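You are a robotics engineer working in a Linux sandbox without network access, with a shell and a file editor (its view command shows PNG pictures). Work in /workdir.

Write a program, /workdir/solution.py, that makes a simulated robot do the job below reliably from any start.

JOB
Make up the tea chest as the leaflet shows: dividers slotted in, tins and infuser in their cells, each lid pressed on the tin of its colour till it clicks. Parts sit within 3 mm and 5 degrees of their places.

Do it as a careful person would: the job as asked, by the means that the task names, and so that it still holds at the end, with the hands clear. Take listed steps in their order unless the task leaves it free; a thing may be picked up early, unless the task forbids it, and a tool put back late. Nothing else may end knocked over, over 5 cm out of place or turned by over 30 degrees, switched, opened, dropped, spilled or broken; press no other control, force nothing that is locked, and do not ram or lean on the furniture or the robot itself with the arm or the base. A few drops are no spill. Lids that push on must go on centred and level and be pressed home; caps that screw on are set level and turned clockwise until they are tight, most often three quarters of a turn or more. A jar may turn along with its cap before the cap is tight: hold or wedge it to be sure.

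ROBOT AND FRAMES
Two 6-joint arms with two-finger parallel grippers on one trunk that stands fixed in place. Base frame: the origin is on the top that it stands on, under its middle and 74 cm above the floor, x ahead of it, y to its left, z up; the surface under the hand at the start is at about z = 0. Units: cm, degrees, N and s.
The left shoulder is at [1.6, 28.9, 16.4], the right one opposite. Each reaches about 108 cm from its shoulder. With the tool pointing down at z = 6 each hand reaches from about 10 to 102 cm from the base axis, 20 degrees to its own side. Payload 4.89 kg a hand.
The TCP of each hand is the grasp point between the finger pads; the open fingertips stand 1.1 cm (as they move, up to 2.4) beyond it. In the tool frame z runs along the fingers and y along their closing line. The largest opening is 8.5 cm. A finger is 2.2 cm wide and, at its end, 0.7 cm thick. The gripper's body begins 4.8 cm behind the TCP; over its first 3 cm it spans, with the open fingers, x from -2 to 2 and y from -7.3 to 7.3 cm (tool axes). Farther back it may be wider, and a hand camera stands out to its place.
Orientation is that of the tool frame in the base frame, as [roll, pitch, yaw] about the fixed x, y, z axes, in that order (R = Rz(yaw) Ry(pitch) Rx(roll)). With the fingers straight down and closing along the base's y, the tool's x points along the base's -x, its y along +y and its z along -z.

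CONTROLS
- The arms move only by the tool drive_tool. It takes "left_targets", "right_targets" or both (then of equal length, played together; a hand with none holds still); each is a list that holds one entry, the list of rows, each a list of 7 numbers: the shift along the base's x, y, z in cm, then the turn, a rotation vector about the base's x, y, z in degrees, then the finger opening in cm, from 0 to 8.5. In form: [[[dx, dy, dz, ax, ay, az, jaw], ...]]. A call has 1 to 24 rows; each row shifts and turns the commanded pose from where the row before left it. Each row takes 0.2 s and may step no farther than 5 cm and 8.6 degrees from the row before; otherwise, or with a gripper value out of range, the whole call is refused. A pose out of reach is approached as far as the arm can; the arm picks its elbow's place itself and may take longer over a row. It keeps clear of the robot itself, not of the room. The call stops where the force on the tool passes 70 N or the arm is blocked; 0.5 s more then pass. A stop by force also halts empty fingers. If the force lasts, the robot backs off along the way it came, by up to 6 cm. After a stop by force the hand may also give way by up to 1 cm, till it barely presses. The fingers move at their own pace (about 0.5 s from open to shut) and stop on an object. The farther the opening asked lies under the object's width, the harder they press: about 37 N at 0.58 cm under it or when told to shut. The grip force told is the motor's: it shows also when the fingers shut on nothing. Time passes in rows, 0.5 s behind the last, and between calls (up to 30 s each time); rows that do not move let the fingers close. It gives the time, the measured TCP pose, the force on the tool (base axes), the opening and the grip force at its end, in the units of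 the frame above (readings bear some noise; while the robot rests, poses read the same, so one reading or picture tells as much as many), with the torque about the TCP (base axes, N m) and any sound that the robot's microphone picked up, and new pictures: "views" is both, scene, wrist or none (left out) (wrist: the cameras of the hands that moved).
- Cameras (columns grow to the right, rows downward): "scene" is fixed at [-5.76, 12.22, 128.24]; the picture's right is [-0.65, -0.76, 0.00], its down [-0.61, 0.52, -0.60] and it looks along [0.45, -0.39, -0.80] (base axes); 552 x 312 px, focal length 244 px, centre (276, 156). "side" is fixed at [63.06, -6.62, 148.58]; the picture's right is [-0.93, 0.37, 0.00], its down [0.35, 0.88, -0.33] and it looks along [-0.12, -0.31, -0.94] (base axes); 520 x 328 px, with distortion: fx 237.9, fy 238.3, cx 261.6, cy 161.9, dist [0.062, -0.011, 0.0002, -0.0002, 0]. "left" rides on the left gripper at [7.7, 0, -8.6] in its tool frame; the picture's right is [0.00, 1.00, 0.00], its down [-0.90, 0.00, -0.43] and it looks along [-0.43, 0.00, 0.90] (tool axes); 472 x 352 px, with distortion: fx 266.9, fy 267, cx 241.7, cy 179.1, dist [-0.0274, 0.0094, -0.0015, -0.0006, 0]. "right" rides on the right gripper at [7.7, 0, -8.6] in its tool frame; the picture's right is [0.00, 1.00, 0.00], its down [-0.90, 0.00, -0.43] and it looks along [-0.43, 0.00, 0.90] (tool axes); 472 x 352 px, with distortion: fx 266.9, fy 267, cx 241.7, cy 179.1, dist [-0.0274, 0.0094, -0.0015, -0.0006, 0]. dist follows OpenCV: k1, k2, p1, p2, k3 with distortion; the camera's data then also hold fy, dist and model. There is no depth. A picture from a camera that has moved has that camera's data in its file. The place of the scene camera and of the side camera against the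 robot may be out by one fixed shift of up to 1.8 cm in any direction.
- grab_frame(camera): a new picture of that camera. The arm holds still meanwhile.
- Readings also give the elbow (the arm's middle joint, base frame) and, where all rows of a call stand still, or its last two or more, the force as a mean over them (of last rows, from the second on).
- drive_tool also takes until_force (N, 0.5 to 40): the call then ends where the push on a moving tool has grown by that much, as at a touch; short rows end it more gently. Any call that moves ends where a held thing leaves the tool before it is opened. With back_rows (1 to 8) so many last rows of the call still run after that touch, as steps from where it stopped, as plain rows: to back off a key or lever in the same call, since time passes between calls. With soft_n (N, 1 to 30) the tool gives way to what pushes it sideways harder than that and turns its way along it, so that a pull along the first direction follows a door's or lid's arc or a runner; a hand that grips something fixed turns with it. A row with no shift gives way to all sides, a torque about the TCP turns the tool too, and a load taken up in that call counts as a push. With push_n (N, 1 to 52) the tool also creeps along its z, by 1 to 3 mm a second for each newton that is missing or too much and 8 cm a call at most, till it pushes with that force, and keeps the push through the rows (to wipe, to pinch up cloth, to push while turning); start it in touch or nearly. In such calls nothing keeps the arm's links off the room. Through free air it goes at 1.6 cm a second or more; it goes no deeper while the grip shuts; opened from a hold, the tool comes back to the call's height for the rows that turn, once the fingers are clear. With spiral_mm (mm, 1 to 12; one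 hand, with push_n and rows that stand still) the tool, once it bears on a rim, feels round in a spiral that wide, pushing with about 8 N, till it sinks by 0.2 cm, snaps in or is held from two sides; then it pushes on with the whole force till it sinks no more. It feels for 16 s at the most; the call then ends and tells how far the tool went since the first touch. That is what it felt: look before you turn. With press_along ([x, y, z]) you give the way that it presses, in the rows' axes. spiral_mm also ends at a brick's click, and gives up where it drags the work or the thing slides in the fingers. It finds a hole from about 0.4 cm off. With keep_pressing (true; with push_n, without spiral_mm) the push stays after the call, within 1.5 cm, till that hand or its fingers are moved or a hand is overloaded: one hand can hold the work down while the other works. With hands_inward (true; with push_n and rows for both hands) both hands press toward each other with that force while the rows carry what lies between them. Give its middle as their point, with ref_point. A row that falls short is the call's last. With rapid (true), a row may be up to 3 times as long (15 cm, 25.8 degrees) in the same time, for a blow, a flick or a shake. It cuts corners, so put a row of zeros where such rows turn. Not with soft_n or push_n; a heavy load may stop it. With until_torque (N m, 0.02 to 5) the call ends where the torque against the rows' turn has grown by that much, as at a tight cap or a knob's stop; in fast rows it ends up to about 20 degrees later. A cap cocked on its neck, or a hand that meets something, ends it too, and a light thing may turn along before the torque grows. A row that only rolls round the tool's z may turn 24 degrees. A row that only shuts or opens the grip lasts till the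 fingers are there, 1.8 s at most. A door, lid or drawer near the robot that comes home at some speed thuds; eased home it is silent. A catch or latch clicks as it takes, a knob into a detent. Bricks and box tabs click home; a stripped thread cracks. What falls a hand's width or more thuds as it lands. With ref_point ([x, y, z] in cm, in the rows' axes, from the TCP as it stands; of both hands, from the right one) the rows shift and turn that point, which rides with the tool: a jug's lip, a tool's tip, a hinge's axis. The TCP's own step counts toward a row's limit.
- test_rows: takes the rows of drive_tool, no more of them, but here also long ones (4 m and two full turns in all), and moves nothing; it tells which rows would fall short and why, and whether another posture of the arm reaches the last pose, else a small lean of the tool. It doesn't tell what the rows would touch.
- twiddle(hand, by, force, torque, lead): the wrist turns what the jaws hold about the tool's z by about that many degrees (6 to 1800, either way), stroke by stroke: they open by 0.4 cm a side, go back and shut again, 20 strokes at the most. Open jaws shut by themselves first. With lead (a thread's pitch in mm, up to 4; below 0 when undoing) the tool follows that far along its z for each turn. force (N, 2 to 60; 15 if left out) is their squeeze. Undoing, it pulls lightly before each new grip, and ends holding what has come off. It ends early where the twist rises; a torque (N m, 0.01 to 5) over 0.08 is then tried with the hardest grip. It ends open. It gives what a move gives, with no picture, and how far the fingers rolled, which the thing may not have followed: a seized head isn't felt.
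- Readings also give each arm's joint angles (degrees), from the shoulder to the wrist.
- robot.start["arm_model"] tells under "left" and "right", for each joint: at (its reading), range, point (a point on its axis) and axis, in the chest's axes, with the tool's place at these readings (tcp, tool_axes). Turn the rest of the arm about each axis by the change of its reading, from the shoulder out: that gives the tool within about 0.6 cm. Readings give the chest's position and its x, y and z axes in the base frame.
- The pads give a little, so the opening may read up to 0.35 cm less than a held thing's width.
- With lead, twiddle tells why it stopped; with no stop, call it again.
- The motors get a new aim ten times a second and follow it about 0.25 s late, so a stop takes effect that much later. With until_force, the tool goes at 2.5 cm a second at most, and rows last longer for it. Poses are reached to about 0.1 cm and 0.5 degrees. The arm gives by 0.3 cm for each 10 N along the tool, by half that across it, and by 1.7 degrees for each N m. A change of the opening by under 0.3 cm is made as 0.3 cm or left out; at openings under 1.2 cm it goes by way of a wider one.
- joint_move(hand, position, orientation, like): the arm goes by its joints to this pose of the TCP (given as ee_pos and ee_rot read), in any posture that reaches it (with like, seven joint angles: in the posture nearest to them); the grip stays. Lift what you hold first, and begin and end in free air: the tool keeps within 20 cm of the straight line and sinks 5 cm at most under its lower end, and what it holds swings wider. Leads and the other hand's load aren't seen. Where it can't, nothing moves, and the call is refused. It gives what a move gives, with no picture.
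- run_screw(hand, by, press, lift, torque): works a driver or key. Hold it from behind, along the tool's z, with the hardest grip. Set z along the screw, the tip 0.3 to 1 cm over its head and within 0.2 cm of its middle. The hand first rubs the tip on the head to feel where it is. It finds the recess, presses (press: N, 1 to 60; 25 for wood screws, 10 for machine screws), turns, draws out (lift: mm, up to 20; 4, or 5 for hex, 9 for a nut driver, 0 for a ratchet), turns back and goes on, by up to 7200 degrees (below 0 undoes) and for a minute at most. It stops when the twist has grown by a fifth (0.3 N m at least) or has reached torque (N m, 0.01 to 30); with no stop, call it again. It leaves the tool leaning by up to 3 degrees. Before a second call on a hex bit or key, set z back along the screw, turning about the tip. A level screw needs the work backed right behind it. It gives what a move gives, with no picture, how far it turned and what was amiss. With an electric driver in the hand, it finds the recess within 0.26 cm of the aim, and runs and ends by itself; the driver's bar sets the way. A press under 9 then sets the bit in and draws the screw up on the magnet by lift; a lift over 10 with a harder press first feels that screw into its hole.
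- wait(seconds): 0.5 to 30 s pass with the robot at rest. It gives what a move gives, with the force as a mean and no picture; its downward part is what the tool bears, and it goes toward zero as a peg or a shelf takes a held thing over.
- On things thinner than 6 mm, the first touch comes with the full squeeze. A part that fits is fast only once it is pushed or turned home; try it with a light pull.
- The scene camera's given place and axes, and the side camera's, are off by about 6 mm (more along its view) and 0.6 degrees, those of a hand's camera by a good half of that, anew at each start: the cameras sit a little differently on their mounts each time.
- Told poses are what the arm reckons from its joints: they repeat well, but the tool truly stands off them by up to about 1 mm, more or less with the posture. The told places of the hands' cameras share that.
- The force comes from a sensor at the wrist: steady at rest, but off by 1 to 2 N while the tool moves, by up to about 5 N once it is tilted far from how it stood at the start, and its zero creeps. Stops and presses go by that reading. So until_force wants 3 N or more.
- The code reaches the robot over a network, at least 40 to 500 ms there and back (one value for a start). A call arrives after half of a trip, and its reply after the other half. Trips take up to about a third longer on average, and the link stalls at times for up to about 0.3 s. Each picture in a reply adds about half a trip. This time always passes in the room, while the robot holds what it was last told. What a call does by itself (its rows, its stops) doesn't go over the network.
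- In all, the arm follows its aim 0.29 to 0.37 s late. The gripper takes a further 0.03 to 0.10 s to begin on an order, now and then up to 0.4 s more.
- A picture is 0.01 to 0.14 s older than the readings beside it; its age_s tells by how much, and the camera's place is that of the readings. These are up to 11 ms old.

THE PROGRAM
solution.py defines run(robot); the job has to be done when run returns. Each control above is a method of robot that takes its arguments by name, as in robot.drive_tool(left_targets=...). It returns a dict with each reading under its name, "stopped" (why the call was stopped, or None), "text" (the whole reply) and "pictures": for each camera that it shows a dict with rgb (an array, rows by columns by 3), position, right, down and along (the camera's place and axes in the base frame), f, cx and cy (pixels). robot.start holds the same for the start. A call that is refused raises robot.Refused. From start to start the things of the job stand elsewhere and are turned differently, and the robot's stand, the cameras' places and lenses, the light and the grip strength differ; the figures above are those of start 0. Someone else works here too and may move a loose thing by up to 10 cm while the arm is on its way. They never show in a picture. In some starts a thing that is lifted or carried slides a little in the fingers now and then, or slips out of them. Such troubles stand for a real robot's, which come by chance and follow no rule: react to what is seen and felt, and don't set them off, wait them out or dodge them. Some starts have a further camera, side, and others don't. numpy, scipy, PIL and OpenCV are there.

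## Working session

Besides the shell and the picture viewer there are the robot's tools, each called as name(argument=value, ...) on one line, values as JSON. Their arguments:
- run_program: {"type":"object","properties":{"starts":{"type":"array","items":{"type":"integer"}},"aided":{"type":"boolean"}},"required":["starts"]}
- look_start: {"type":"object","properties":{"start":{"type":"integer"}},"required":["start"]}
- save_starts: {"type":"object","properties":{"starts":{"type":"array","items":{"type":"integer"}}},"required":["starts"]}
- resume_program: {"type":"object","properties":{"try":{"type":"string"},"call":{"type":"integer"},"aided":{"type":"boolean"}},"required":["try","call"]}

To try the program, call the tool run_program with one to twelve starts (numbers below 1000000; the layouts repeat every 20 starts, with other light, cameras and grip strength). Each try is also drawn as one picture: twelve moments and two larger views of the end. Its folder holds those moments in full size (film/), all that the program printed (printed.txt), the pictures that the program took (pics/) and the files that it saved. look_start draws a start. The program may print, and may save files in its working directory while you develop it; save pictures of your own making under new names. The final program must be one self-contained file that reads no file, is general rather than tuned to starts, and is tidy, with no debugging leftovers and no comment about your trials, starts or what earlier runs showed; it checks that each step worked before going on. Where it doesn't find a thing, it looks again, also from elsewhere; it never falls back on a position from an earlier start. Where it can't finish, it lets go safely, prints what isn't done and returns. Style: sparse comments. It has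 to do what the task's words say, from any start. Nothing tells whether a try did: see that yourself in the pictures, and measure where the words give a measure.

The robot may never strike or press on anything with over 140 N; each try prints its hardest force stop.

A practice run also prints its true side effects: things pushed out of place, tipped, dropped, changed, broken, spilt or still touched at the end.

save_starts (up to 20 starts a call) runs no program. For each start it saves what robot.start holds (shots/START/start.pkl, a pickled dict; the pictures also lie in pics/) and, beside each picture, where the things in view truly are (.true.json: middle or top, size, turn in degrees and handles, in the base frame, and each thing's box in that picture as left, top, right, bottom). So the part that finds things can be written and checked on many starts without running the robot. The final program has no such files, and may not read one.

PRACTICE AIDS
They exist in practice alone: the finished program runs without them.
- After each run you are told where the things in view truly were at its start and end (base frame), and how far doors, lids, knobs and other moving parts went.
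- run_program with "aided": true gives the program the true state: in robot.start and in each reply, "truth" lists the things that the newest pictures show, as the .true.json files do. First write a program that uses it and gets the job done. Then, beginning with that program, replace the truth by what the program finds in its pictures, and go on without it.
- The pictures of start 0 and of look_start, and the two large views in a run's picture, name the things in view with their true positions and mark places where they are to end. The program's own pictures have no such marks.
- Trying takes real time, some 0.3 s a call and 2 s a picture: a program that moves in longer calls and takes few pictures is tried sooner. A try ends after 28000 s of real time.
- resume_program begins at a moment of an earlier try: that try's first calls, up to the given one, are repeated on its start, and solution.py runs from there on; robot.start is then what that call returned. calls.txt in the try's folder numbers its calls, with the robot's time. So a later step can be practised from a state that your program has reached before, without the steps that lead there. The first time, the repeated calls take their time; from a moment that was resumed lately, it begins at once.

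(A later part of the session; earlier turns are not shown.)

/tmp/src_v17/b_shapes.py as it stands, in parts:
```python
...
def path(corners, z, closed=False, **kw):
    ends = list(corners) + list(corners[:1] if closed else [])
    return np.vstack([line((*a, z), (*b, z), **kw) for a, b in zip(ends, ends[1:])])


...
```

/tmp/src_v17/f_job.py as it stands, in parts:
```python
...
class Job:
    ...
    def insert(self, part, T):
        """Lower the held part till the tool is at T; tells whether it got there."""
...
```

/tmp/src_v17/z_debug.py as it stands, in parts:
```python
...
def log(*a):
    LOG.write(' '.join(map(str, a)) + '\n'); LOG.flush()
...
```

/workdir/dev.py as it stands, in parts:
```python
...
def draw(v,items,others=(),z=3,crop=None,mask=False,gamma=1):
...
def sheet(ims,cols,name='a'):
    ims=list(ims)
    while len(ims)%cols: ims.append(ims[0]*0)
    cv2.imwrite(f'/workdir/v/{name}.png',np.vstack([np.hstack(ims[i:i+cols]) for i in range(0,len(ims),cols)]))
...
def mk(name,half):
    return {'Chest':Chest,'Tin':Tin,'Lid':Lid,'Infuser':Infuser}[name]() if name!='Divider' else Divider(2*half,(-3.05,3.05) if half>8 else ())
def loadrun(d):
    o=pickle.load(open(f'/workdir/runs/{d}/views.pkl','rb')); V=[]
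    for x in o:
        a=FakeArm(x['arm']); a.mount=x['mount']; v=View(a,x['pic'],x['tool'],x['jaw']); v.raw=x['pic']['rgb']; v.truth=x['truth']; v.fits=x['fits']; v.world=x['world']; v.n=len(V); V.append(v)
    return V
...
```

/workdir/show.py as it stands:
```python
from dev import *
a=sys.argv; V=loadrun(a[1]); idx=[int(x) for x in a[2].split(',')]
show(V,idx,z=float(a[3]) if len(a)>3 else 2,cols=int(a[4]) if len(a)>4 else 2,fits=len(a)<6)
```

run_program(starts=[2,3,6,7,8,10,11,12], aided=true)

```text
start 2: the program ran to its end; ended at 601 s after 259 calls; force stops 0; side effects: none; picture: runs/017_start2/film.png
truly, at the start (base frame, cm): wooden tea chest middle [33.4, 0.5, 2.4], turned 94.0 degrees; long divider middle [43.6, -24.0, 2.8], turned -82.0 degrees; short divider middle [32.7, -25.5, 2.8], turned -82.0 degrees; short divider middle [38.1, -24.8, 2.8], turned -82.0 degrees; red tea tin middle [24.5, 18.9, 5.8], turned -85.0 degrees; blue tea tin middle [32.6, 29.6, 5.8], turned -85.0 degrees; green tea tin middle [42.4, 20.5, 5.8], turned -85.0 degrees; yellow tea tin middle [33.5, 19.7, 5.8], turned -85.0 degrees; purple tea tin middle [23.6, 28.8, 5.8], turned -85.0 degrees; tea infuser middle [41.6, 30.4, 5.5], turned -85.0 degrees; red tin lid middle [28.6, -33.7, 2.8], turned -82.0 degrees; blue tin lid middle [21.0, -23.3, 2.8], turned -82.0 degrees; green tin lid middle [26.5, -18.8, 2.8], turned -82.0 degrees; yellow tin lid middle [22.1, -30.9, 2.8], turned -82.0 degrees; purple tin lid middle [27.5, -26.3, 2.8], turned -82.0 degrees; tea chest leaflet middle [64.6, -8.1, 13.3], turned -92.0 degrees
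truly, at the end (base frame, cm): wooden tea chest middle [33.4, 0.5, 2.4], turned 94.0 degrees; long divider middle [43.4, -23.5, 3.4], turned -82.0 degrees; short divider middle [32.7, -25.5, 2.8], turned -82.0 degrees; short divider middle [38.1, -24.8, 2.8], turned -82.0 degrees; red tea tin middle [24.5, 18.9, 5.8], turned -85.0 degrees; blue tea tin middle [32.6, 29.6, 5.8], turned -85.0 degrees; green tea tin middle [42.4, 20.5, 5.8], turned -85.0 degrees; yellow tea tin middle [33.5, 19.7, 5.8], turned -85.0 degrees; purple tea tin middle [23.6, 28.8, 5.8], turned -85.0 degrees; tea infuser middle [41.6, 30.4, 5.5], turned -85.0 degrees; red tin lid middle [28.6, -33.7, 2.8], turned -82.0 degrees; blue tin lid middle [21.0, -23.3, 2.8], turned -82.0 degrees; green tin lid middle [26.5, -18.8, 2.8], turned -82.0 degrees; yellow tin lid middle [22.1, -30.9, 2.8], turned -82.0 degrees; purple tin lid middle [27.5, -26.3, 2.8], turned -82.0 degrees; divider board middle [32.7, -25.5, 1.0], turned -82.0 degrees
long divider: it did not go in
long divider: it slid in the fingers
long divider: it slid in the fingers
long divider: it slid in the fingers
long divider: it slid in the fingers
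long divider: it slid in the fingers
long divider: it slid in the fingers
long divider: it slid in the fingers
long divider: it slid in the fingers
long divider: it slid in the fingers
long divider: it slid in the fingers
long divider: it slid in the fingers
long divider: it slid in the fingers
long divider: it slid in the fingers
long divider: given up
Not in place: long divider, short divider, short divider, red tin, blue tin, green tin, red lid, blue lid, green lid, yellow tin, purple tin, yellow lid, purple lid, infuser

start 3: the program ran to its end; ended at 1133 s after 571 calls; force stops 0; side effects: none; picture: runs/017_start3/film.png
truly, at the start (base frame, cm): wooden tea chest middle [35.0, 0.1, 2.4], turned 127.0 degrees; long divider middle [46.7, -26.9, 2.8], turned -88.0 degrees; short divider middle [35.7, -27.2, 2.8], turned -88.0 degrees; short divider middle [41.2, -27.1, 2.8], turned -88.0 degrees; red tea tin middle [25.0, 23.8, 5.8], turned -86.0 degrees; blue tea tin middle [33.3, 34.4, 5.8], turned -86.0 degrees; green tea tin middle [43.0, 25.0, 5.8], turned -86.0 degrees; yellow tea tin middle [34.0, 24.4, 5.8], turned -86.0 degrees; purple tea tin middle [24.3, 33.8, 5.8], turned -86.0 degrees; tea infuser middle [42.3, 35.0, 5.5], turned -86.0 degrees; red tin lid middle [30.8, -34.9, 2.8], turned -88.0 degrees; blue tin lid middle [24.4, -23.8, 2.8], turned -88.0 degrees; green tin lid middle [30.3, -19.9, 2.8], turned -88.0 degrees; yellow tin lid middle [24.7, -31.4, 2.8], turned -88.0 degrees; purple tin lid middle [30.5, -27.4, 2.8], turned -88.0 degrees; tea chest leaflet middle [63.4, -6.3, 13.3], turned -89.0 degrees
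truly, at the end (base frame, cm): wooden tea chest middle [35.0, 0.1, 2.4], turned 127.0 degrees; long divider middle [35.0, 0.1, 2.8], turned -53.0 degrees; short divider middle [36.9, -2.3, 2.8], turned -143.0 degrees; short divider middle [33.2, 2.6, 2.8], turned -143.0 degrees; red tea tin middle [36.3, -6.6, 4.6], turned -143.0 degrees; blue tea tin middle [32.5, -1.7, 4.6], turned -143.0 degrees; green tea tin middle [28.9, 3.1, 4.6], turned -143.0 degrees; yellow tea tin middle [41.2, -3.0, 4.6], turned -53.0 degrees; purple tea tin middle [33.8, 6.8, 4.6], turned 37.0 degrees; tea infuser middle [37.5, 1.9, 4.3], turned -107.0 degrees; red tin lid middle [36.3, -6.6, 8.2], turned -36.0 degrees; blue tin lid middle [32.5, -1.7, 8.2], turned -35.0 degrees; green tin lid middle [28.9, 3.1, 8.2], turned -36.0 degrees; yellow tin lid middle [41.2, -3.0, 8.2], turned -51.0 degrees; purple tin lid middle [33.8, 6.8, 8.3], turned -36.0 degrees; tea tin board middle [33.6, 29.4, 1.0], turned -86.0 degrees
long divider: it did not go in
long divider: it did not go in
long divider: it did not go in
long divider: it slid in the fingers
long divider: it did not go in
long divider: it slid in the fingers
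long divider: it did not go in
long divider: it did not go in
short divider: it slid in the fingers
infuser: stopped in row 12 (left hand): the held thing left the tool; the commanded pose is now the measured one
The tea chest is made up.

start 6: the program ran to its end; ended at 982 s after 498 calls; force stops 0; side effects: none; picture: runs/017_start6/film.png
truly, at the start (base frame, cm): wooden tea chest middle [32.5, 1.3, 2.4], turned 132.0 degrees; long divider middle [47.0, -28.3, 2.8], turned -91.0 degrees; short divider middle [36.0, -28.1, 2.8], turned -91.0 degrees; short divider middle [41.5, -28.2, 2.8], turned -91.0 degrees; red tea tin middle [26.3, 22.8, 5.8], turned -83.0 degrees; blue tea tin middle [34.0, 33.8, 5.8], turned -83.0 degrees; green tea tin middle [44.2, 25.0, 5.8], turned -83.0 degrees; yellow tea tin middle [35.2, 23.9, 5.8], turned -83.0 degrees; purple tea tin middle [25.1, 32.7, 5.8], turned -83.0 degrees; tea infuser middle [42.9, 35.0, 5.5], turned -83.0 degrees; red tin lid middle [30.7, -35.5, 2.8], turned -91.0 degrees; blue tin lid middle [24.9, -24.1, 2.8], turned -91.0 degrees; green tin lid middle [30.9, -20.5, 2.8], turned -91.0 degrees; yellow tin lid middle [24.7, -31.7, 2.8], turned -91.0 degrees; purple tin lid middle [30.8, -28.0, 2.8], turned -91.0 degrees; tea chest leaflet middle [65.6, -4.1, 13.3], turned -92.0 degrees
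truly, at the end (base frame, cm): wooden tea chest middle [32.5, 1.3, 2.4], turned 132.0 degrees; long divider middle [32.5, 1.3, 2.8], turned -47.0 degrees; short divider middle [34.6, -0.9, 2.8], turned -137.0 degrees; short divider middle [30.4, 3.5, 2.8], turned -138.0 degrees; red tea tin middle [34.4, -5.2, 4.6], turned -47.0 degrees; blue tea tin middle [30.3, -0.8, 4.6], turned -138.0 degrees; green tea tin middle [26.1, 3.7, 4.6], turned -137.0 degrees; yellow tea tin middle [38.8, -1.2, 4.6], turned -47.0 degrees; purple tea tin middle [30.7, 7.9, 4.6], turned -47.0 degrees; tea infuser middle [34.7, 3.4, 4.3], turned -100.0 degrees; red tin lid middle [34.4, -5.2, 8.2], turned -34.0 degrees; blue tin lid middle [30.3, -0.8, 8.2], turned -33.0 degrees; green tin lid middle [26.1, 3.7, 8.2], turned -32.0 degrees; yellow tin lid middle [38.8, -1.2, 8.2], turned -48.0 degrees; purple tin lid middle [30.7, 7.9, 8.2], turned -48.0 degrees; tea tin board middle [34.6, 28.9, 1.0], turned -83.0 degrees
red tin: the fingers met something
blue lid: it did not go in
blue lid: it did not go in
blue lid: it did not go in
purple tin: stopped in row 4 (left hand): the held thing left the tool; the commanded pose is now the measured one
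The tea chest is made up.

start 7: the program ran to its end; ended at 822 s after 394 calls; force stops 0; side effects: none; picture: runs/017_start7/film.png
truly, at the start (base frame, cm): wooden tea chest middle [31.5, 0.7, 2.4], turned 41.0 degrees; long divider middle [44.4, -31.9, 2.8], turned -105.0 degrees; short divider middle [33.8, -29.0, 2.8], turned -105.0 degrees; short divider middle [39.1, -30.5, 2.8], turned -105.0 degrees; red tea tin middle [23.0, 20.2, 5.8], turned -89.0 degrees; blue tea tin middle [31.9, 30.3, 5.8], turned -89.0 degrees; green tea tin middle [41.0, 20.4, 5.8], turned -89.0 degrees; yellow tea tin middle [32.0, 20.3, 5.8], turned -89.0 degrees; purple tea tin middle [22.9, 30.2, 5.8], turned -89.0 degrees; tea infuser middle [40.9, 30.4, 5.5], turned -89.0 degrees; red tin lid middle [26.8, -35.0, 2.8], turned -105.0 degrees; blue tin lid middle [23.9, -22.5, 2.8], turned -105.0 degrees; green tin lid middle [30.7, -20.5, 2.8], turned -105.0 degrees; yellow tin lid middle [22.0, -29.8, 2.8], turned -105.0 degrees; purple tin lid middle [28.7, -27.7, 2.8], turned -105.0 degrees; tea chest leaflet middle [65.5, -0.6, 13.3], turned -102.0 degrees
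truly, at the end (base frame, cm): wooden tea chest middle [31.5, 0.7, 2.4], turned 41.0 degrees; long divider middle [31.5, 0.7, 2.8], turned -139.0 degrees; short divider middle [29.2, -1.4, 2.8], turned -49.0 degrees; short divider middle [33.8, 2.7, 2.8], turned -49.0 degrees; red tea tin middle [24.9, -1.0, 4.6], turned -139.0 degrees; blue tea tin middle [29.6, 3.0, 4.6], turned -49.0 degrees; green tea tin middle [34.1, 7.0, 4.6], turned -49.0 degrees; yellow tea tin middle [28.9, -5.7, 4.6], turned -139.0 degrees; purple tea tin middle [38.1, 2.5, 4.6], turned -140.0 degrees; tea infuser middle [33.6, -1.6, 4.3], turned -93.0 degrees; red tin lid middle [24.9, -1.0, 8.2], turned -48.0 degrees; blue tin lid middle [29.6, 3.0, 8.2], turned -78.0 degrees; green tin lid middle [34.1, 7.0, 8.2], turned -79.0 degrees; yellow tin lid middle [28.9, -5.7, 8.2], turned -123.0 degrees; purple tin lid middle [38.1, 2.5, 8.2], turned -93.0 degrees; divider board middle [33.8, -29.0, 1.0], turned -105.0 degrees
The tea chest is made up.

start 8: the program ran to its end; ended at 981 s after 498 calls; force stops 0; side effects: none; picture: runs/017_start8/film.png
truly, at the start (base frame, cm): wooden tea chest middle [30.4, -11.9, 2.4], turned 148.0 degrees; long divider middle [43.2, -36.2, 2.8], turned -86.0 degrees; short divider middle [32.2, -37.0, 2.8], turned -86.0 degrees; short divider middle [37.7, -36.6, 2.8], turned -86.0 degrees; red tea tin middle [23.1, 16.2, 5.8], turned -107.0 degrees; blue tea tin middle [34.7, 23.1, 5.8], turned -107.0 degrees; green tea tin middle [40.3, 10.8, 5.8], turned -107.0 degrees; yellow tea tin middle [31.7, 13.5, 5.8], turned -107.0 degrees; purple tea tin middle [26.1, 25.8, 5.8], turned -107.0 degrees; tea infuser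 middle [43.3, 20.4, 5.5], turned -107.0 degrees; red tin lid middle [27.6, -44.9, 2.8], turned -86.0 degrees; blue tin lid middle [20.8, -34.0, 2.8], turned -86.0 degrees; green tin lid middle [26.5, -29.9, 2.8], turned -86.0 degrees; yellow tin lid middle [21.3, -41.6, 2.8], turned -86.0 degrees; purple tin lid middle [27.0, -37.4, 2.8], turned -86.0 degrees; tea chest leaflet middle [63.3, -10.3, 13.3], turned -87.0 degrees
truly, at the end (base frame, cm): wooden tea chest middle [30.4, -11.9, 2.4], turned 148.0 degrees; long divider middle [30.4, -11.9, 2.8], turned -32.0 degrees; short divider middle [27.8, -10.2, 2.8], turned 58.0 degrees; short divider middle [33.0, -13.5, 2.8], turned 58.0 degrees; red tea tin middle [34.0, -17.8, 4.6], turned -122.0 degrees; blue tea tin middle [28.8, -14.5, 4.6], turned -123.0 degrees; green tea tin middle [23.6, -11.3, 4.6], turned -122.0 degrees; yellow tea tin middle [37.3, -12.6, 4.6], turned 148.0 degrees; purple tea tin middle [26.9, -6.0, 4.6], turned 148.0 degrees; tea infuser middle [32.0, -9.4, 4.3], turned -80.0 degrees; red tin lid middle [34.0, -17.8, 8.2], turned -29.0 degrees; blue tin lid middle [28.8, -14.5, 8.2], turned -88.0 degrees; green tin lid middle [23.6, -11.3, 8.2], turned -26.0 degrees; yellow tin lid middle [37.3, -12.6, 8.2], turned -57.0 degrees; purple tin lid middle [26.9, -6.0, 8.2], turned -12.0 degrees; divider board middle [32.2, -37.0, 1.0], turned -86.0 degrees
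long divider: it slid in the fingers
long divider: it slid in the fingers
long divider: it slid in the fingers
long divider: it slid in the fingers
short divider: it did not go in
infuser: it did not go in
The tea chest is made up.

start 10: the program ran to its end; ended at 900 s after 427 calls; force stops 0; side effects: none; picture: runs/017_start10/film.png
truly, at the start (base frame, cm): wooden tea chest middle [29.7, -5.5, 2.4], turned 19.0 degrees; long divider middle [44.5, -29.8, 2.8], turned -90.0 degrees; short divider middle [33.5, -29.8, 2.8], turned -90.0 degrees; short divider middle [39.0, -29.8, 2.8], turned -90.0 degrees; red tea tin middle [23.7, 21.4, 5.8], turned -75.0 degrees; blue tea tin middle [29.8, 33.3, 5.8], turned -75.0 degrees; green tea tin middle [41.1, 25.9, 5.8], turned -75.0 degrees; yellow tea tin middle [32.4, 23.6, 5.8], turned -75.0 degrees; purple tea tin middle [21.1, 31.0, 5.8], turned -75.0 degrees; tea infuser middle [38.5, 35.6, 5.5], turned -75.0 degrees; red tin lid middle [28.3, -37.3, 2.8], turned -90.0 degrees; blue tin lid middle [22.4, -25.9, 2.8], turned -90.0 degrees; green tin lid middle [28.4, -22.3, 2.8], turned -90.0 degrees; yellow tin lid middle [22.3, -33.5, 2.8], turned -90.0 degrees; purple tin lid middle [28.3, -29.8, 2.8], turned -90.0 degrees; tea chest leaflet middle [62.4, 10.5, 13.3], turned -85.0 degrees
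truly, at the end (base frame, cm): wooden tea chest middle [29.7, -5.5, 2.4], turned 19.0 degrees; long divider middle [29.7, -5.4, 2.8], turned 19.0 degrees; short divider middle [26.8, -6.5, 2.8], turned 109.0 degrees; short divider middle [32.6, -4.4, 2.8], turned 109.0 degrees; red tea tin middle [23.0, -4.6, 4.6], turned -160.0 degrees; blue tea tin middle [28.6, -2.6, 4.6], turned -71.0 degrees; green tea tin middle [34.3, -0.6, 4.6], turned -71.0 degrees; yellow tea tin middle [24.9, -10.3, 4.6], turned -162.0 degrees; purple tea tin middle [36.5, -6.2, 4.6], turned -70.0 degrees; tea infuser middle [30.6, -8.4, 4.3], turned -116.0 degrees; red tin lid middle [23.0, -4.6, 8.2], turned -10.0 degrees; blue tin lid middle [28.6, -2.6, 8.2], turned -55.0 degrees; green tin lid middle [34.3, -0.6, 8.3], turned -71.0 degrees; yellow tin lid middle [24.9, -10.3, 8.2], turned -57.0 degrees; purple tin lid middle [36.5, -6.2, 8.2], turned -41.0 degrees; divider board middle [33.5, -29.8, 1.0], turned -90.0 degrees
short divider: it did not go in
The tea chest is made up.

start 11: the program ran to its end; ended at 1193 s after 542 calls; force stops 0; side effects: none; picture: runs/017_start11/film.png
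truly, at the start (base frame, cm): wooden tea chest middle [33.4, -8.2, 2.4], turned 173.0 degrees; long divider middle [43.4, -33.8, 2.8], turned -79.0 degrees; short divider middle [32.6, -35.9, 2.8], turned -79.0 degrees; short divider middle [38.0, -34.9, 2.8], turned -79.0 degrees; red tea tin middle [23.3, 13.0, 5.8], turned -79.0 degrees; blue tea tin middle [30.3, 24.4, 5.8], turned -79.0 degrees; green tea tin middle [41.0, 16.3, 5.8], turned -79.0 degrees; yellow tea tin middle [32.1, 14.6, 5.8], turned -79.0 degrees; purple tea tin middle [21.5, 22.8, 5.8], turned -79.0 degrees; tea infuser middle [39.2, 26.1, 5.5], turned -79.0 degrees; red tin lid middle [29.0, -44.3, 2.8], turned -79.0 degrees; blue tin lid middle [20.9, -34.4, 2.8], turned -79.0 degrees; green tin lid middle [26.1, -29.6, 2.8], turned -79.0 degrees; yellow tin lid middle [22.4, -41.9, 2.8], turned -79.0 degrees; purple tin lid middle [27.5, -37.0, 2.8], turned -79.0 degrees; tea chest leaflet middle [58.9, 4.3, 13.3], turned -88.0 degrees
truly, at the end (base frame, cm): wooden tea chest middle [33.4, -8.2, 2.4], turned 173.0 degrees; long divider middle [33.4, -8.2, 2.8], turned -7.0 degrees; short divider middle [32.6, -35.9, 2.8], turned -79.0 degrees; short divider middle [36.5, -8.6, 2.8], turned 83.0 degrees; red tea tin middle [23.3, 13.0, 5.8], turned -79.0 degrees; blue tea tin middle [30.3, 24.4, 5.8], turned -79.0 degrees; green tea tin middle [41.0, 16.3, 5.8], turned -79.0 degrees; yellow tea tin middle [32.1, 14.6, 5.8], turned -79.0 degrees; purple tea tin middle [21.5, 22.8, 5.8], turned -79.0 degrees; tea infuser middle [39.2, 26.1, 5.5], turned -79.0 degrees; red tin lid middle [29.0, -44.3, 2.8], turned -79.0 degrees; blue tin lid middle [20.9, -34.4, 2.8], turned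 -79.0 degrees; green tin lid middle [26.1, -29.6, 2.8], turned -79.0 degrees; yellow tin lid middle [22.4, -41.9, 2.8], turned -79.0 degrees; purple tin lid middle [27.5, -37.0, 2.8], turned -79.0 degrees; divider board middle [32.6, -35.9, 1.0], turned -79.0 degrees
long divider: it slid in the fingers
short divider: it does not show in its place
short divider: it slid in the fingers
short divider: it does not show in its place
short divider: it did not go in
short divider: it does not show in its place
short divider: it slid in the fingers
short divider: it does not show in its place
short divider: it slid in the fingers
short divider: it does not show in its place
short divider: it does not show in its place
short divider: it does not show in its place
short divider: it slid in the fingers
short divider: it does not show in its place
short divider: it slid in the fingers
short divider: given up
Not in place: short divider, short divider, red tin, blue tin, green tin, red lid, blue lid, green lid, yellow tin, purple tin, yellow lid, purple lid, infuser

start 12: the program ran to its end; ended at 1438 s after 742 calls; force stops 0; side effects: none; picture: runs/017_start12/film.png
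truly, at the start (base frame, cm): wooden tea chest middle [32.1, -16.3, 2.4], turned -163.0 degrees; long divider middle [42.7, -38.9, 2.8], turned -82.0 degrees; short divider middle [31.8, -40.5, 2.8], turned -82.0 degrees; short divider middle [37.2, -39.7, 2.8], turned -82.0 degrees; red tea tin middle [24.6, 11.8, 5.8], turned -77.0 degrees; blue tea tin middle [31.2, 23.5, 5.8], turned -77.0 degrees; green tea tin middle [42.2, 15.8, 5.8], turned -77.0 degrees; yellow tea tin middle [33.4, 13.8, 5.8], turned -77.0 degrees; purple tea tin middle [22.4, 21.5, 5.8], turned -77.0 degrees; tea infuser middle [39.9, 25.5, 5.5], turned -77.0 degrees; red tin lid middle [27.7, -48.6, 2.8], turned -82.0 degrees; blue tin lid middle [20.1, -38.3, 2.8], turned -82.0 degrees; green tin lid middle [25.5, -33.8, 2.8], turned -82.0 degrees; yellow tin lid middle [21.2, -45.9, 2.8], turned -82.0 degrees; purple tin lid middle [26.6, -41.2, 2.8], turned -82.0 degrees; tea tin board middle [32.3, 18.6, 1.0], turned -77.0 degrees
truly, at the end (base frame, cm): wooden tea chest middle [32.3, -16.2, 2.4], turned -163.0 degrees; long divider middle [32.2, -16.3, 2.8], turned 17.0 degrees; short divider middle [29.2, -16.7, 5.1], turned 107.0 degrees; short divider middle [35.2, -15.4, 2.8], turned 107.0 degrees; red tea tin middle [24.6, 11.8, 5.8], turned -77.0 degrees; blue tea tin middle [31.2, 23.5, 5.8], turned -77.0 degrees; green tea tin middle [42.2, 15.8, 5.8], turned -77.0 degrees; yellow tea tin middle [33.4, 13.8, 5.8], turned -77.0 degrees; purple tea tin middle [22.4, 21.5, 5.8], turned -77.0 degrees; tea infuser middle [39.9, 25.5, 5.5], turned -77.0 degrees; red tin lid middle [27.7, -48.6, 2.8], turned -82.0 degrees; blue tin lid middle [20.1, -38.3, 2.8], turned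 -82.0 degrees; green tin lid middle [25.5, -33.8, 2.8], turned -82.0 degrees; yellow tin lid middle [21.2, -45.9, 2.8], turned -82.0 degrees; purple tin lid middle [26.6, -41.2, 2.8], turned -82.0 degrees; divider board middle [31.8, -40.5, 1.0], turned -82.0 degrees
short divider: it does not show in its place
short divider: it slid in the fingers
short divider: it does not show in its place
short divider: it slid in the fingers
short divider: it does not show in its place
short divider: it does not show in its place
short divider: it slid in the fingers
short divider: it did not go in
short divider: it did not go in
short divider: it did not go in
short divider: it did not go in
short divider: it does not show in its place
short divider: it slid in the fingers
short divider: it does not show in its place
short divider: it slid in the fingers
short divider: it slid in the fingers
short divider: it did not go in
short divider: it did not go in
short divider: it did not go in
short divider: it did not go in
short divider: it did not go in
short divider: it did not go in
short divider: it did not go in
short divider: it did not go in
short divider: it did not go in
short divider: it did not go in
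short divider: it did not go in
short divider: given up
Not in place: short divider, red tin, blue tin, green tin, red lid, blue lid, green lid, yellow tin, purple tin, yellow lid, purple lid, infuser
```

```bash
cd /workdir; cat > lg.sh <<'E'
#!/bin/bash
# lg.sh RUN FROM_PATTERN NTH COUNT [grep -v pattern]
awk -v p="$2" -v n="$3" '$0~p{c++} c>=n' runs/$1/log.txt | grep -vE "${5:-test .* every row}" | head -${4:-40} | sed -e 's/the force on the tool changed.*got//' -e "s/{'until_force': \([0-9]*\)}/uf\1/" -e "s/{'views': 'wrist'}/pic/" -e 's/  */ /g' -e "s/('truth-belief', array//" -e 's/stopped in row/STOP/' -e 's/ M \[[^]]*\]//' | cut -c1-190
E
chmod +x lg.sh; ./lg.sh 017_start2 '^PICK' 1 75
```

```text
PICK long divider
 #69 t197 r 24 [ -1.19 -13.84 -6.14] -> [ 44.93 -12.3 16.39 48.2 9.7 -0. ] w 2.95 g 0.1 F [-1.2, 1.1, 0.3] 
 #70 t202 r 24 [ -1.14 -13.24 -5.87] -> [ 43.86 -25.47 10.47 -81.7 19. 0.2 ] w 2.95 g 0.0 F [-0.6, 0.5, 2.0] 
 #71 t204 r 2 [0. 0. 0.] pic -> [ 43.87 -25.47 10.47 -81.7 19. 0.2 ] w 2.95 g 0.1 F [-0.7, 0.6, 1.6] 
 view 18
 fit Divider [18] [ 43.63 -23.94 0.8 98.1 0. 0. ] d [ 0.07 -0.05 -0. 0. 0. -0.13] share 0.95 seen 149
 fit Divider [18] [ 43.63 -23.94 0.8 98.1 0. 0. ] d [ 0.07 -0.05 -0. 0. 0. -0.12] share 0.95 seen 149
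 #72 t206 r 5 [ 0.02 -0.11 -0.43] -> [ 43.9 -25.54 10.05 -81.7 19. 0.2 ] w 1.87 g 0.0 F [-0.9, 0.8, 1.7] 
 #73 t209 r 10 [-0.02 -0.04 -4.98] uf6 -> [ 43.88 -25.49 5.07 -81.7 19. 0.1 ] w 1.87 g 0.1 F [-1.3, -0.1, 1.3] 
 #74 t210 r 3 [0. 0. 0.] -> [ 43.88 -25.5 5.07 -81.8 19.2 -0.2 ] w 0.47 g 38.0 F [-1.1, 0.3, 1.1] 
 #75 t212 r 2 [0. 0. 0.] pic -> [ 43.88 -25.5 5.08 -81.8 19.2 -0.2 ] w 0.47 g 38.7 F [-1.1, 0.5, 1.3] 
 view 19 ([-0.04, -0.07, -0.01]), 'tilt', 0, [0.8, 4.8])
 fit Divider [19] [ 43.68 -23.93 0.81 98.27 -0. 0.19] d [ 0.04 0.01 -0. -0. -0. 0. ] share 0.94 seen 50
 fit Divider [19] [ 43.64 -23.62 0.72 98.27 -0. 0.19] d [-0.04 0.31 -0.09 0. 0. -0. ] share 0.95 seen 50
 fit Divider [19] [ 43.64 -23.63 0.72 98.27 -0. 0.19] d [-0.04 0.3 -0.09 0. 0. -0. ] share 0.95 seen 50
 APPARENT long divider held [0.32 0. 0. 0.95]
 #76 t214 r 4 [0. 0. 1.6] uf14 -> [ 43.94 -25.58 6.64 -81.8 19.3 -0.2 ] w 0.47 g 38.4 F [-0.7, 0.7, 0.9] 
PUT long divider
 #78 t220 r 24 [-5.84 15.33 9.09] -> [ 37.91 -10.24 15.7 15.1 19.2 -0.2 ] w 0.47 g 38.2 F [0.2, -0.1, -0.1] 
 #79 t224 r 15 [-4.75 12.46 0. ] -> [33.1 2.28 15.73 93.8 19.4 -0. ] w 0.47 g 37.8 F [0.2, 0.5, -1.7] 
 #80 t227 r 11 [ 0.13 -0.06 -5.23] uf8 -> [33.25 2.16 10.48 93.7 19.1 -0.2 ] w 0.47 g 38.2 F [0.1, 0.3, -1.1] 
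 #81 t228 r 2 [0. 0. 0.] pic -> [33.25 2.15 10.47 93.7 19. -0.3 ] w 0.47 g 38.5 F [0.2, 0.6, -1.1] 
 view 20 ([ 0.08, -0.08, -0.3 ]), 'tilt', 1, [5.7, 10.1])
 fit Chest [20] [33.33 0.57 -0.07 93.77 0. 0. ] d [-0.01 -0.04 -0.02 0. 0. -0.03] share 0.84 seen 287
 fit Chest [20] [33.33 0.57 -0.07 93.77 0. 0. ] d [-0.01 -0.04 -0.02 0. 0. -0.03] share 0.84 seen 287
 fit Divider [20] [ 33.36 0.29 6.11 -86.2 0.2 0.28] d [ 0.03 -0.29 -0.09 -0. 0. -0. ] share 0.87 seen 50
 fit Divider [20] [ 33.36 0.29 6.11 -86.2 0.2 0.28] d [ 0.03 -0.29 -0.09 -0. 0. -0. ] share 0.87 seen 50
 APPARENT long divider held [ 0.31 -0.01 -0. 0.87]
 #82 t230 r 5 [-0.01 -0.04 -0.02] -> [33.25 2.15 10.47 93.7 19. -0.3 ] w 0.47 g 38.0 F [-0.2, 0.8, -0.9] 
 #83 t231 r 1 [ 0.02 -0. -0.28] uf5 -> [33.33 2.1 10.12 93.7 19. -0.3 ] w 0.47 g 37.9 F [-0.2, 1.0, -1.5] 
 #84 t233 r 6 [ 0. 0. -0.85] -> [33.31 2.17 9.41 93.9 19.7 0. ] w 0.47 g 38.0 F [-0.1, 0.5, 0.8] 
 #85 t235 r 6 [-0.03 0.01 -0.06] -> [33.24 2.13 9.21 94. 19.2 0.1 ] w 0.47 g 38.0 F [0.4, 0.7, -0.8] 
 #86 t237 r 6 [0.03 0.01 0.1 ] -> [33.29 2.13 9.33 93.5 19. -0. ] w 0.47 g 38.0 F [-0.5, 0.8, -1.2] 
 #87 t240 r 6 [-0.01 0. 0.02] -> [33.28 2.1 9.38 93.9 18.9 0. ] w 0.47 g 38.3 F [-0.4, 0.7, -1.2] 
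 #88 t242 r 6 [-0.01 0.02 -0.02] -> [33.26 2.12 9.28 93.9 19.3 0.2 ] w 0.47 g 37.9 F [-0.3, 1.1, -1.0] 
 #89 t244 r 6 [0.02 0.03 0.05] -> [33.31 2.18 9.43 93.9 19.1 0.1 ] w 0.47 g 38.6 F [-0.6, 1.0, -1.8] 
 #90 t246 r 6 [-0.02 -0.03 -0.06] -> [33.25 2.12 9.37 93.8 19.1 0.1 ] w 0.47 g 37.5 F [-0.5, 0.9, -1.4] 
 settled in 7 miss [[0.029, 0.022, -0.036], [0.031, 0.023, -0.004]] [-0.09 -0.1 0. ]
 #91 t248 r 5 [ 0. 0. -1.] uf4 -> [33.28 2.12 8.31 93.8 19.1 0.1 ] w 0.47 g 37.9 F [-0.7, 0.8, -1.3] 
 #92 t252 r 20 [ 0. 0. -3.81] uf12 -> [33.26 2.18 5.34 93.8 19.7 0.1 ] w 0.47 g 38.1 F [0.0, 1.3, -0.1] STOP 20 (right hand): 
PRINT long divider: it did not go in
RECOVER long divider
 #93 t254 r 3 [0. 0. 0.] -> [33.25 2.16 5.37 93.7 19.5 -0.2 ] w 0.47 g 37.9 F [-0.6, 0.5, -0.5] 
 #94 t256 r 6 [0. 0. 6.] -> [33.28 2.16 11.32 93.7 19.3 -0.2 ] w 0.47 g 38.5 F [-0.5, 0.9, -1.4] 
LEVEL long divider
 #96 t260 r 12 [6.28 0.4 4.44] -> [39.5 2.58 15.69 93.6 18.9 -0.4 ] w 0.47 g 38.0 F [-1.1, 0.8, -1.0] 
 #97 t262 r 9 [ 0.04 -0.01 -4.21] uf8 -> [39.55 2.56 11.54 93.6 18.9 -0.4 ] w 0.47 g 37.9 F [-0.6, 0.6, -1.3] 
 #98 t266 r 18 [ 0. 0. -4.5] uf20 -> [39.6 2.6 9.6 93.8 19.3 -0.1] w 0.47 g 37.7 F [-1.1, 1.1, 0.0] STOP 13 (right hand): 
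 #99 t268 r 5 [0. 0. 1.] -> [39.54 2.51 10.59 93.8 18.6 0. ] w 0.47 g 38.8 F [-0.1, 0.6, -1.7] 
 #100 t269 r 2 [0. 0. 0.] pic -> [39.54 2.51 10.58 93.8 18.6 0. ] w 0.47 g 38.2 F [-0.4, 0.9, -1.6] 
 view 21 ([ 0.1 , -0.05, 0.11]), 'tilt', 1, [5.7, 9.9])
 fit Divider [21] [ 39.6 0.98 5.69 -86.2 0.7 -0.09] d [ 0. 0. -0. 0. 0. -0.] share 0.99 seen 52
 fit Divider [21] [ 39.57 1.38 5.69 -86.2 0.7 -0.09] d [ 0. 0. -0. 0. 0. -0.] share 0.97 seen 54
 fit Divider [21] [ 39.63 0.58 5.68 -86.2 0.7 -0.09] d [ 0. 0. 0. 0. 0. -0.] share 0.97 seen 52
 fit Divider [21] [ 39.58 1.23 5.65 -86.2 0.7 -0.09] d [ 0.01 -0.15 -0.05 0. 0. -0. ] share 0.99 seen 52
 fit Divider [21] [ 39.58 1.23 5.64 -86.2 0.7 -0.09] d [ 0.01 -0.15 -0.05 0. 0. -0. ] share 0.99 seen 52
 APPARENT long divider held [ 0.15 -0. -0. 0.99]
PUT long divider
 #102 t273 r 12 [-6.27 -0.78 5.61] -> [33.28 1.74 16.16 93.9 18.9 0.2 ] w 0.47 g 37.8 F [0.2, 1.3, -1.9] 
 #103 t276 r 11 [ 0.01 0.01 -5.07] uf8 -> [33.29 1.75 11.17 93.8 19.2 -0.2 ] w 0.47 g 38.2 F [-0.6, 0.8, -0.8] 
 #104 t277 r 2 [0. 0. 0.] pic -> [33.28 1.75 11.18 93.8 19.2 -0.2 ] w 0.47 g 38.1 F [-0.3, 0.8, -1.1] 
 view 22 ([ 0.07, -0.46, 0.09]), 'tilt', 0, [6.4, 10.4])
 fit Chest [22] [33.34 0.57 -0.07 93.86 0. 0. ] d [ 0. 0. -0. 0. 0. 0.09] share 0.85 seen 286
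 fit Chest [22] [33.34 0.57 -0.07 93.86 0. 0. ] d [ 0. 0. -0. 0. 0. 0.09] share 0.85 seen 286
 fit Divider [22] [ 33.35 0.29 6.22 -86.13 0.1 0.09] d [ 0.02 -0.28 -0.09 0. 0. -0. ] share 0.97 seen 54
 fit Divider [22] [ 33.36 0.29 6.22 -86.13 0.1 0.09] d [ 0.02 -0.28 -0.09 0. 0. -0. ] share 0.97 seen 54
 APPARENT long divider held [ 0.29 -0. -0. 0.97]
PRINT long divider: it slid in the fingers
RECOVER long divider
 #105 t279 r 3 [0. 0. 0.] -> [33.28 1.75 11.18 93.8 19.2 -0.2 ] w 0.47 g 37.9 F [-0.9, 1.1, -0.9] 
 #106 t281 r 6 [0. 0. 6.] -> [33.25 1.75 17.14 93.8 19.3 -0.2 ] w 0.47 g 38.3 F [-0.8, 1.0, -1.8] 
LEVEL long divider
 #108 t284 r 7 [ 6.32 0.43 -0.93] -> [39.6 2.25 16.15 93.8 19.2 -0.2 ] w 0.47 g 38.2 F [-0.8, 1.0, -1.6] 
 #109 t286 r 9 [-0.01 -0.04 -4.07] uf8 -> [39.59 2.25 12.15 93.8 19.2 -0.2 ] w 0.47 g 37.9 F [-0.3, 1.1, -1.0] 
 #110 t290 r 18 [ 0. 0. -4.5] uf20 -> [39.66 2.27 9.61 93.8 19.2 -0.2 ] w 0.47 g 38.0 F [-0.7, 1.5, 0.0] STOP 15 (right hand): 
```

```bash
cd /workdir && python show.py 017_start2 18,19 2 2; cp v/a.png v/b.png; ./lg.sh 017_start11 '^PUT short' 1 42 "test .* every|^  #"
```

```text
PUT short divider
 view 24 ([-0.17, -0.01, 0.04]), 'tilt', 0, [6.2, 10.3])
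 fit Chest [24] [ 33.43 -8.13 -0.04 173.23 0. 0. ] d [ 0.04 0.03 0.04 0. 0. -0.07] share 0.79 seen 304
 fit Chest [24] [ 33.43 -8.13 -0.04 173.23 0. 0. ] d [ 0.04 0.03 0.04 0. 0. -0.07] share 0.79 seen 304
 fit Divider [24] [ 36.36 -8.59 6.26 -96.6 -0.1 -0.1 ] d [-0.01 -0. -0. 0. -0. -0. ] share 0.96 seen 21
 fit Divider [24] [ 36.36 -8.59 6.26 -96.6 -0.1 -0.1 ] d [-0.01 -0. -0. 0. -0. -0. ] share 0.95 seen 21
 APPARENT short divider held [0. 0.01 0. 0.96]
 settled in 4 miss [[-0.007, 0.0, 0.034], [0.001, -0.0, 0.056]] [-0.09 0.11 0.03]
 view 25
 fit Divider [25] [ 36.5 -8.2 0.96 -96.77 0. 0. ] d [ 0.04 0.29 0.19 -0. 0. 0. ] share 0.86 seen 102
 fit Divider [25] [ 36.5 -8.2 0.95 -96.77 0. 0. ] d [ 0.04 0.29 0.19 -0. 0. 0. ] share 0.86 seen 102
 APPARENT short divider CHECK [-0.35 -0.01 0. 0.86]
PRINT short divider: it does not show in its place
RECOVER short divider
 view 26
 view 27
 view 28
 view 29
 view 30
 view 31
RECOGNISE red tin 
 fit Tin [26, 27, 28, 29, 30, 31] [23.3 13.01 2.01 11.04 0. 0. ] d [ 0.17 -0.11 0.01 0. 0. 0.93] share 0.80 seen 559
 fit Tin [26, 27, 28, 29, 30, 31] [50.04 -4.01 2. 9.98 0. 0. ] d [ 0.29 0.11 -0. 0. 0. 6.61] share 0.44 seen 314
 fit Tin [26, 27, 28, 29, 30, 31] [23.68 11.07 2. 8.08 0. 0. ] d [ 0.05 -0.05 -0. 0. 0. -5.4 ] share 0.37 seen 584
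 fit Tin [26, 27, 28, 29, 30, 31] [22.93 14.02 0. 5.95 0. 0. ] d [ 0.05 -0.11 0. 0. 0. -0.79] share 0.55 seen 556
 fit Tin [26, 27, 28, 29, 30, 31] [23.28 11.95 -0. 13.85 0. 0. ] d [-0.1 0.08 -0. 0. 0. 0.37] share 0.40 seen 607
 fit Tin [26, 27, 28, 29, 30, 31] [51.62 -4.32 0. 4.68 0. 0. ] d [ 0.5 -0.07 0. 0. 0. 1.31] share 0.49 seen 308
RECOGNISE blue tin 
 fit Tin [26, 27, 28, 29, 30, 31] [30.32 24.48 2.01 10.39 0. 0. ] d [ 0.07 -0.15 0.01 0. 0. 0.28] share 0.81 seen 461
 fit Tin [26, 27, 28, 29, 30, 31] [30.66 22.6 2. 11.47 0. 0. ] d [ 0.16 -0.03 0. 0. 0. 1.36] share 0.45 seen 465
 fit Tin [26, 27, 28, 29, 30, 31] [30.35 20.36 2. 81.04 0. 0. ] d [ 0.1 -0.02 0. 0. 0. 0.15] share 0.40 seen 487
 fit Tin [26, 27, 28, 29, 30, 31] [30.22 25.32 0. 9.04 0. 0. ] d [ 0.21 -0.05 0. 0. 0. -1.07] share 0.54 seen 478
 fit Tin [26, 27, 28, 29, 30, 31] [30.5 23.2 -0. 9.19 0. 0. ] d [ 0.12 -0.18 -0. 0. 0. 2.45] share 0.42 seen 497
 fit Tin [26, 27, 28, 29, 30, 31] [30.88 20.88 -0. 10.91 0. 0. ] d [ 0.13 -0.12 -0. 0. 0. 4.17] share 0.45 seen 464
RECOGNISE green tin 
 fit Tin [26, 27, 28, 29, 30, 31] [40.98 16.33 2.01 10.07 0. 0. ] d [-0.02 -0.05 0.01 0. 0. -0.04] share 0.78 seen 257
 fit Tin [26, 27, 28, 29, 30, 31] [37.3 15.54 2. 13.16 0. 0. ] d [-0.08 0.04 0. 0. 0. 3.05] share 0.41 seen 286
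 fit Tin [26, 27, 28, 29, 30, 31] [43.12 16.74 2. 9.85 0. 0. ] d [ 0.12 0.12 0. 0. 0. -0.26] share 0.46 seen 235
 fit Tin [26, 27, 28, 29, 30, 31] [41.43 16.72 -0. 10.26 0. 0. ] d [ 0.06 0.22 -0. 0. 0. 0.15] share 0.58 seen 257
 fit Tin [26, 27, 28, 29, 30, 31] [37.28 15.83 0. 6.31 0. 0. ] d [-0.22 0.08 0. 0. 0. -7.17] share 0.35 seen 290
 fit Tin [26, 27, 28, 29, 30, 31] [41.5 18.1 -0. 0.44 0. 0. ] d [ 0.24 -0.4 -0. 0. 0. -6.3 ] share 0.45 seen 329
RECOGNISE yellow tin 
```

View /workdir/v/b.png

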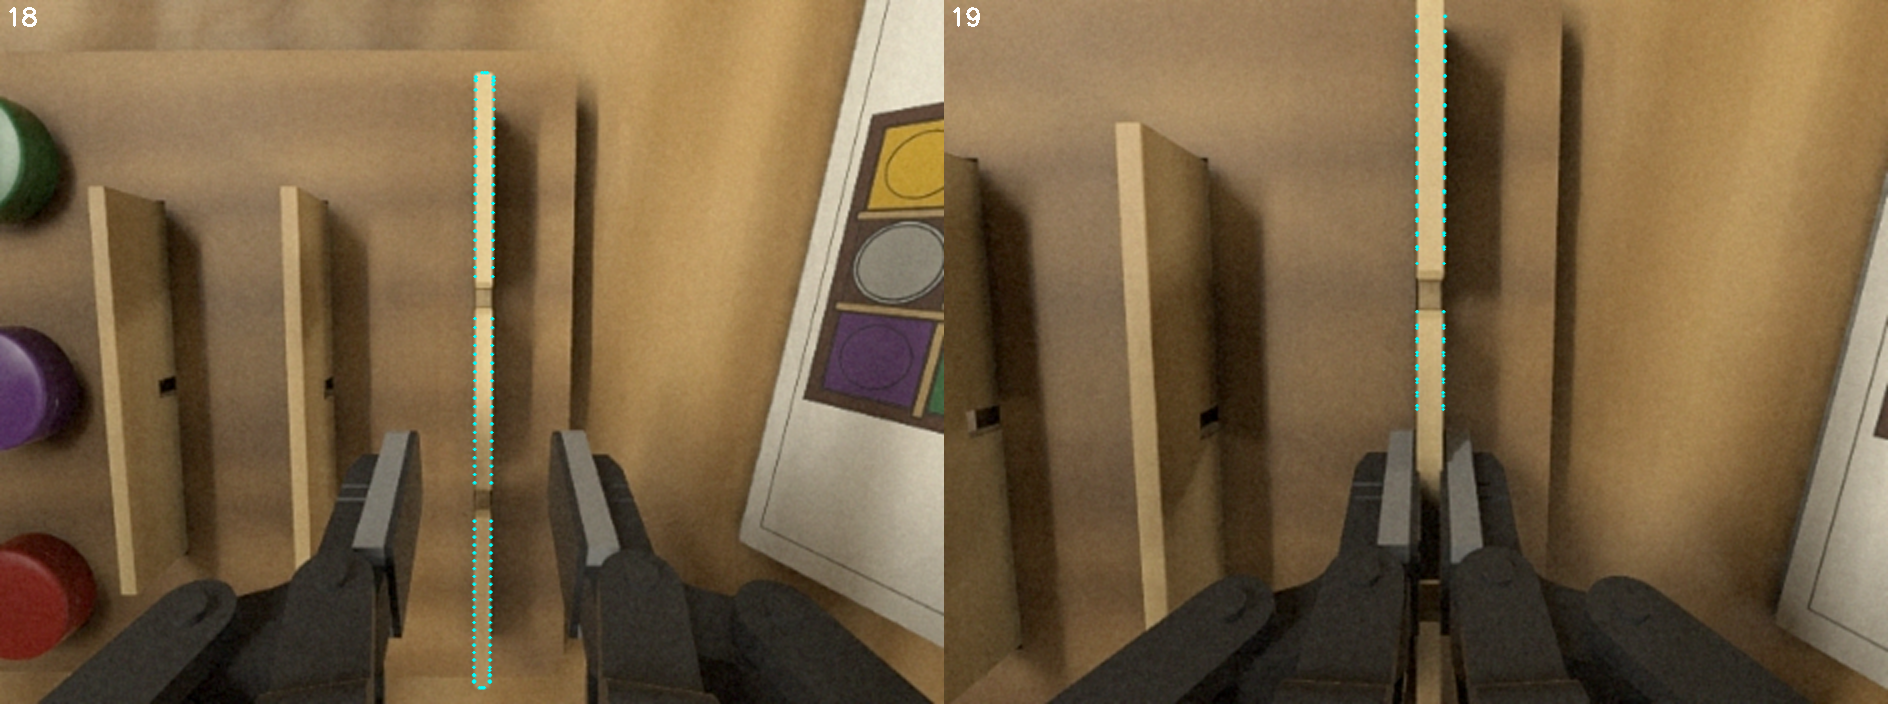

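```bash
cd /workdir && grep -h "CHECK" runs/017_start*/log.txt | sed 's/ *APPARENT //;s/CHECK//;s/  */ /g' | awk '{k=($2=="divider"||$2=="tin"||$2=="lid")?$2:$1; a[k]=a[k] " " substr($0,index($0,"["))} END{for(k in a) print k":"a[k]}' | cut -c1-1500; grep -B3 -m1 "PRINT.*does not show" runs/017_start12/log.txt | cut -c1-150; python - <<'E'
import sys; sys.path.insert(0,'/workdir')
from dev import *
V=loadrun('017_start11'); W=loadrun('017_start12')
v=V[25]; w=next(w for w in W if len(w.fits)==2 and w.fits[0][0]=='Divider' and w.fits[0][1]<7 and w.jaw>3.2)
sheet([draw(x,[(mk(f[0],f[1]),f[3]) for f in x.fits[:1]],z=2,gamma=.85) for x in (v,w)],2)
E
```

```text
divider: [0.08 0.01 0. 0.98] [ 0.06 -0.07 0. 0.99] [ 0.03 -0.01 0. 0.99] [-0.07 -0. -0. 0.92] [-0.35 -0.01 0. 0.86] [-0.36 -0. -0. 0.84] [-0.34 -0.04 -0. 0.85] [-0.33 -0.01 0. 0.86] [-0.37 0.01 0. 0.85] [-0.34 -0.05 -0. 0.84] [-0.35 0.02 -0. 0.85] [-0.36 -0.01 0. 0.85] [-0.12 0. -0. 0.96] [-0.31 -0.08 -0. 0.87] [-0.34 -0.05 0. 0.85] [-0.32 -0.06 0. 0.86] [-0.33 -0.05 0. 0.87] [-0.32 -0.08 0. 0.84] [-0.18 -0.08 0. 0.93] [-0.34 -0.06 -0. 0.86] [-0.03 -0.05 0. 0.99] [ 0. 0.03 -0. 0.96] [-0.05 0.02 -0. 0.98] [-0.04 -0.02 0. 0.99] [-0. -0.01 0. 0.97] [-0.17 0. -0. 0.99] [-0.11 0.02 -0. 0.98] [-0.13 -0. 0. 0.95] [-0.14 -0.03 0. 0.96] [0.05 0.04 0. 0.98] [-0.14 -0.03 0. 0.98] [-0.12 -0.01 0. 0.98]
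tin: [-0.02 0.03 -0.03 0.82] [ 0.05 0. -0.05 0.93] [ 0.02 0.02 -0.06 0.92] [-0.01 0.01 -0.03 0.74] [ 0.01 0. -0.01 0.95] [-0. -0.02 -0.05 0.88] [-0.01 -0.08 -0.06 0.84] [-0.04 -0.02 -0.07 0.78] [-0. -0.09 -0.12 0.7 ] [-0.01 -0.07 -0.03 0.82] [ 0.02 -0.05 -0.08 0.89] [-0.09 0.01 -0.02 0.89] [-0.03 -0.03 -0.06 0.85] [ 0.04 0. -0.08 0.75] [-0.03 0.02 0.03 0.9 ] [-0.03 -0.05 -0.08 0.85] [-0.07 -0.02 0.02 0.82] [-0.04 -0.02 -0.04 0.83] [-0.05 -0.04 -0.09 0.73] [-0. 0.07 -0.02 0.94] [-0.07 -0.03 -0.02 0.87] [-0.06 -0.02 -0.03 0.92] [-0.08 -0.07 -0.05 0.91] [-0.03 0.11 -0.11 0.84] [-0.02 0.02 0.02 0.89]
lid: [-0.06 0.01 0.37 0.84] [-0.02 0.03 0.33 0.83] [ 0. -0.02 0.27 0.83] [-0.01 -0. 0.34 0.87] [-0.09 -0.03 0.28 0.88] [-0.01 0.03 0.28 0.9 ] [-0.09 -0.02 0.24 0.93] [-0.06 0.04 0.19 0.83] [ 0.03 -0.01 0.3 0.94] [-0.07 0.02 0.3 0.8 ] [-0.08 -0.03 0.31 0.89] [0.02 0.01 0.25 0.87] [-0.02 -0.01 0.29 0.84] [0.02 0.03 0.27 0.95] [-0.06 -0.02 0.31 0.88] [-0.09 -0.02 0.26 0.86] [-0.08 -0.02 0.1 0.72] [ 0.02 -0.03 0.24 0.87] [-0.1 0.01 0.26 0.84] [-0.05 0.02 0.2 0.83] [-0.03 -0.03 0.37 0.87] [-0.06 0. 0.43 0.89] [-0.04 0.01 0.32 0.9 ] [-0.02 -0.03 0.33 0.88] [-0.11 -0.02 0.43 0.89]
infuser: [-0.02 -0.05 0.02 0.86] [-0.06 0. -0.08 0.81] [-0.01 -0.02 -0.03 0.84] [-0.07 0.01 -0. 0.85] [-0.06 -0.08 0.02 0.81]
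    fit Divider [23]  [ 34.99 -15.1    0.98 -73.48   0.     0.  ] d [ 0.    0.27  0.18 -0.   -0.   -0.  ] share 0.87 seen 101
    fit Divider [23]  [ 34.99 -15.11   0.98 -73.48   0.     0.  ] d [ 0.    0.27  0.18 -0.   -0.   -0.  ] share 0.87 seen 101
    APPARENT short divider CHECK [-0.31 -0.08 -0.    0.87]
PRINT short divider: it does not show in its place
```

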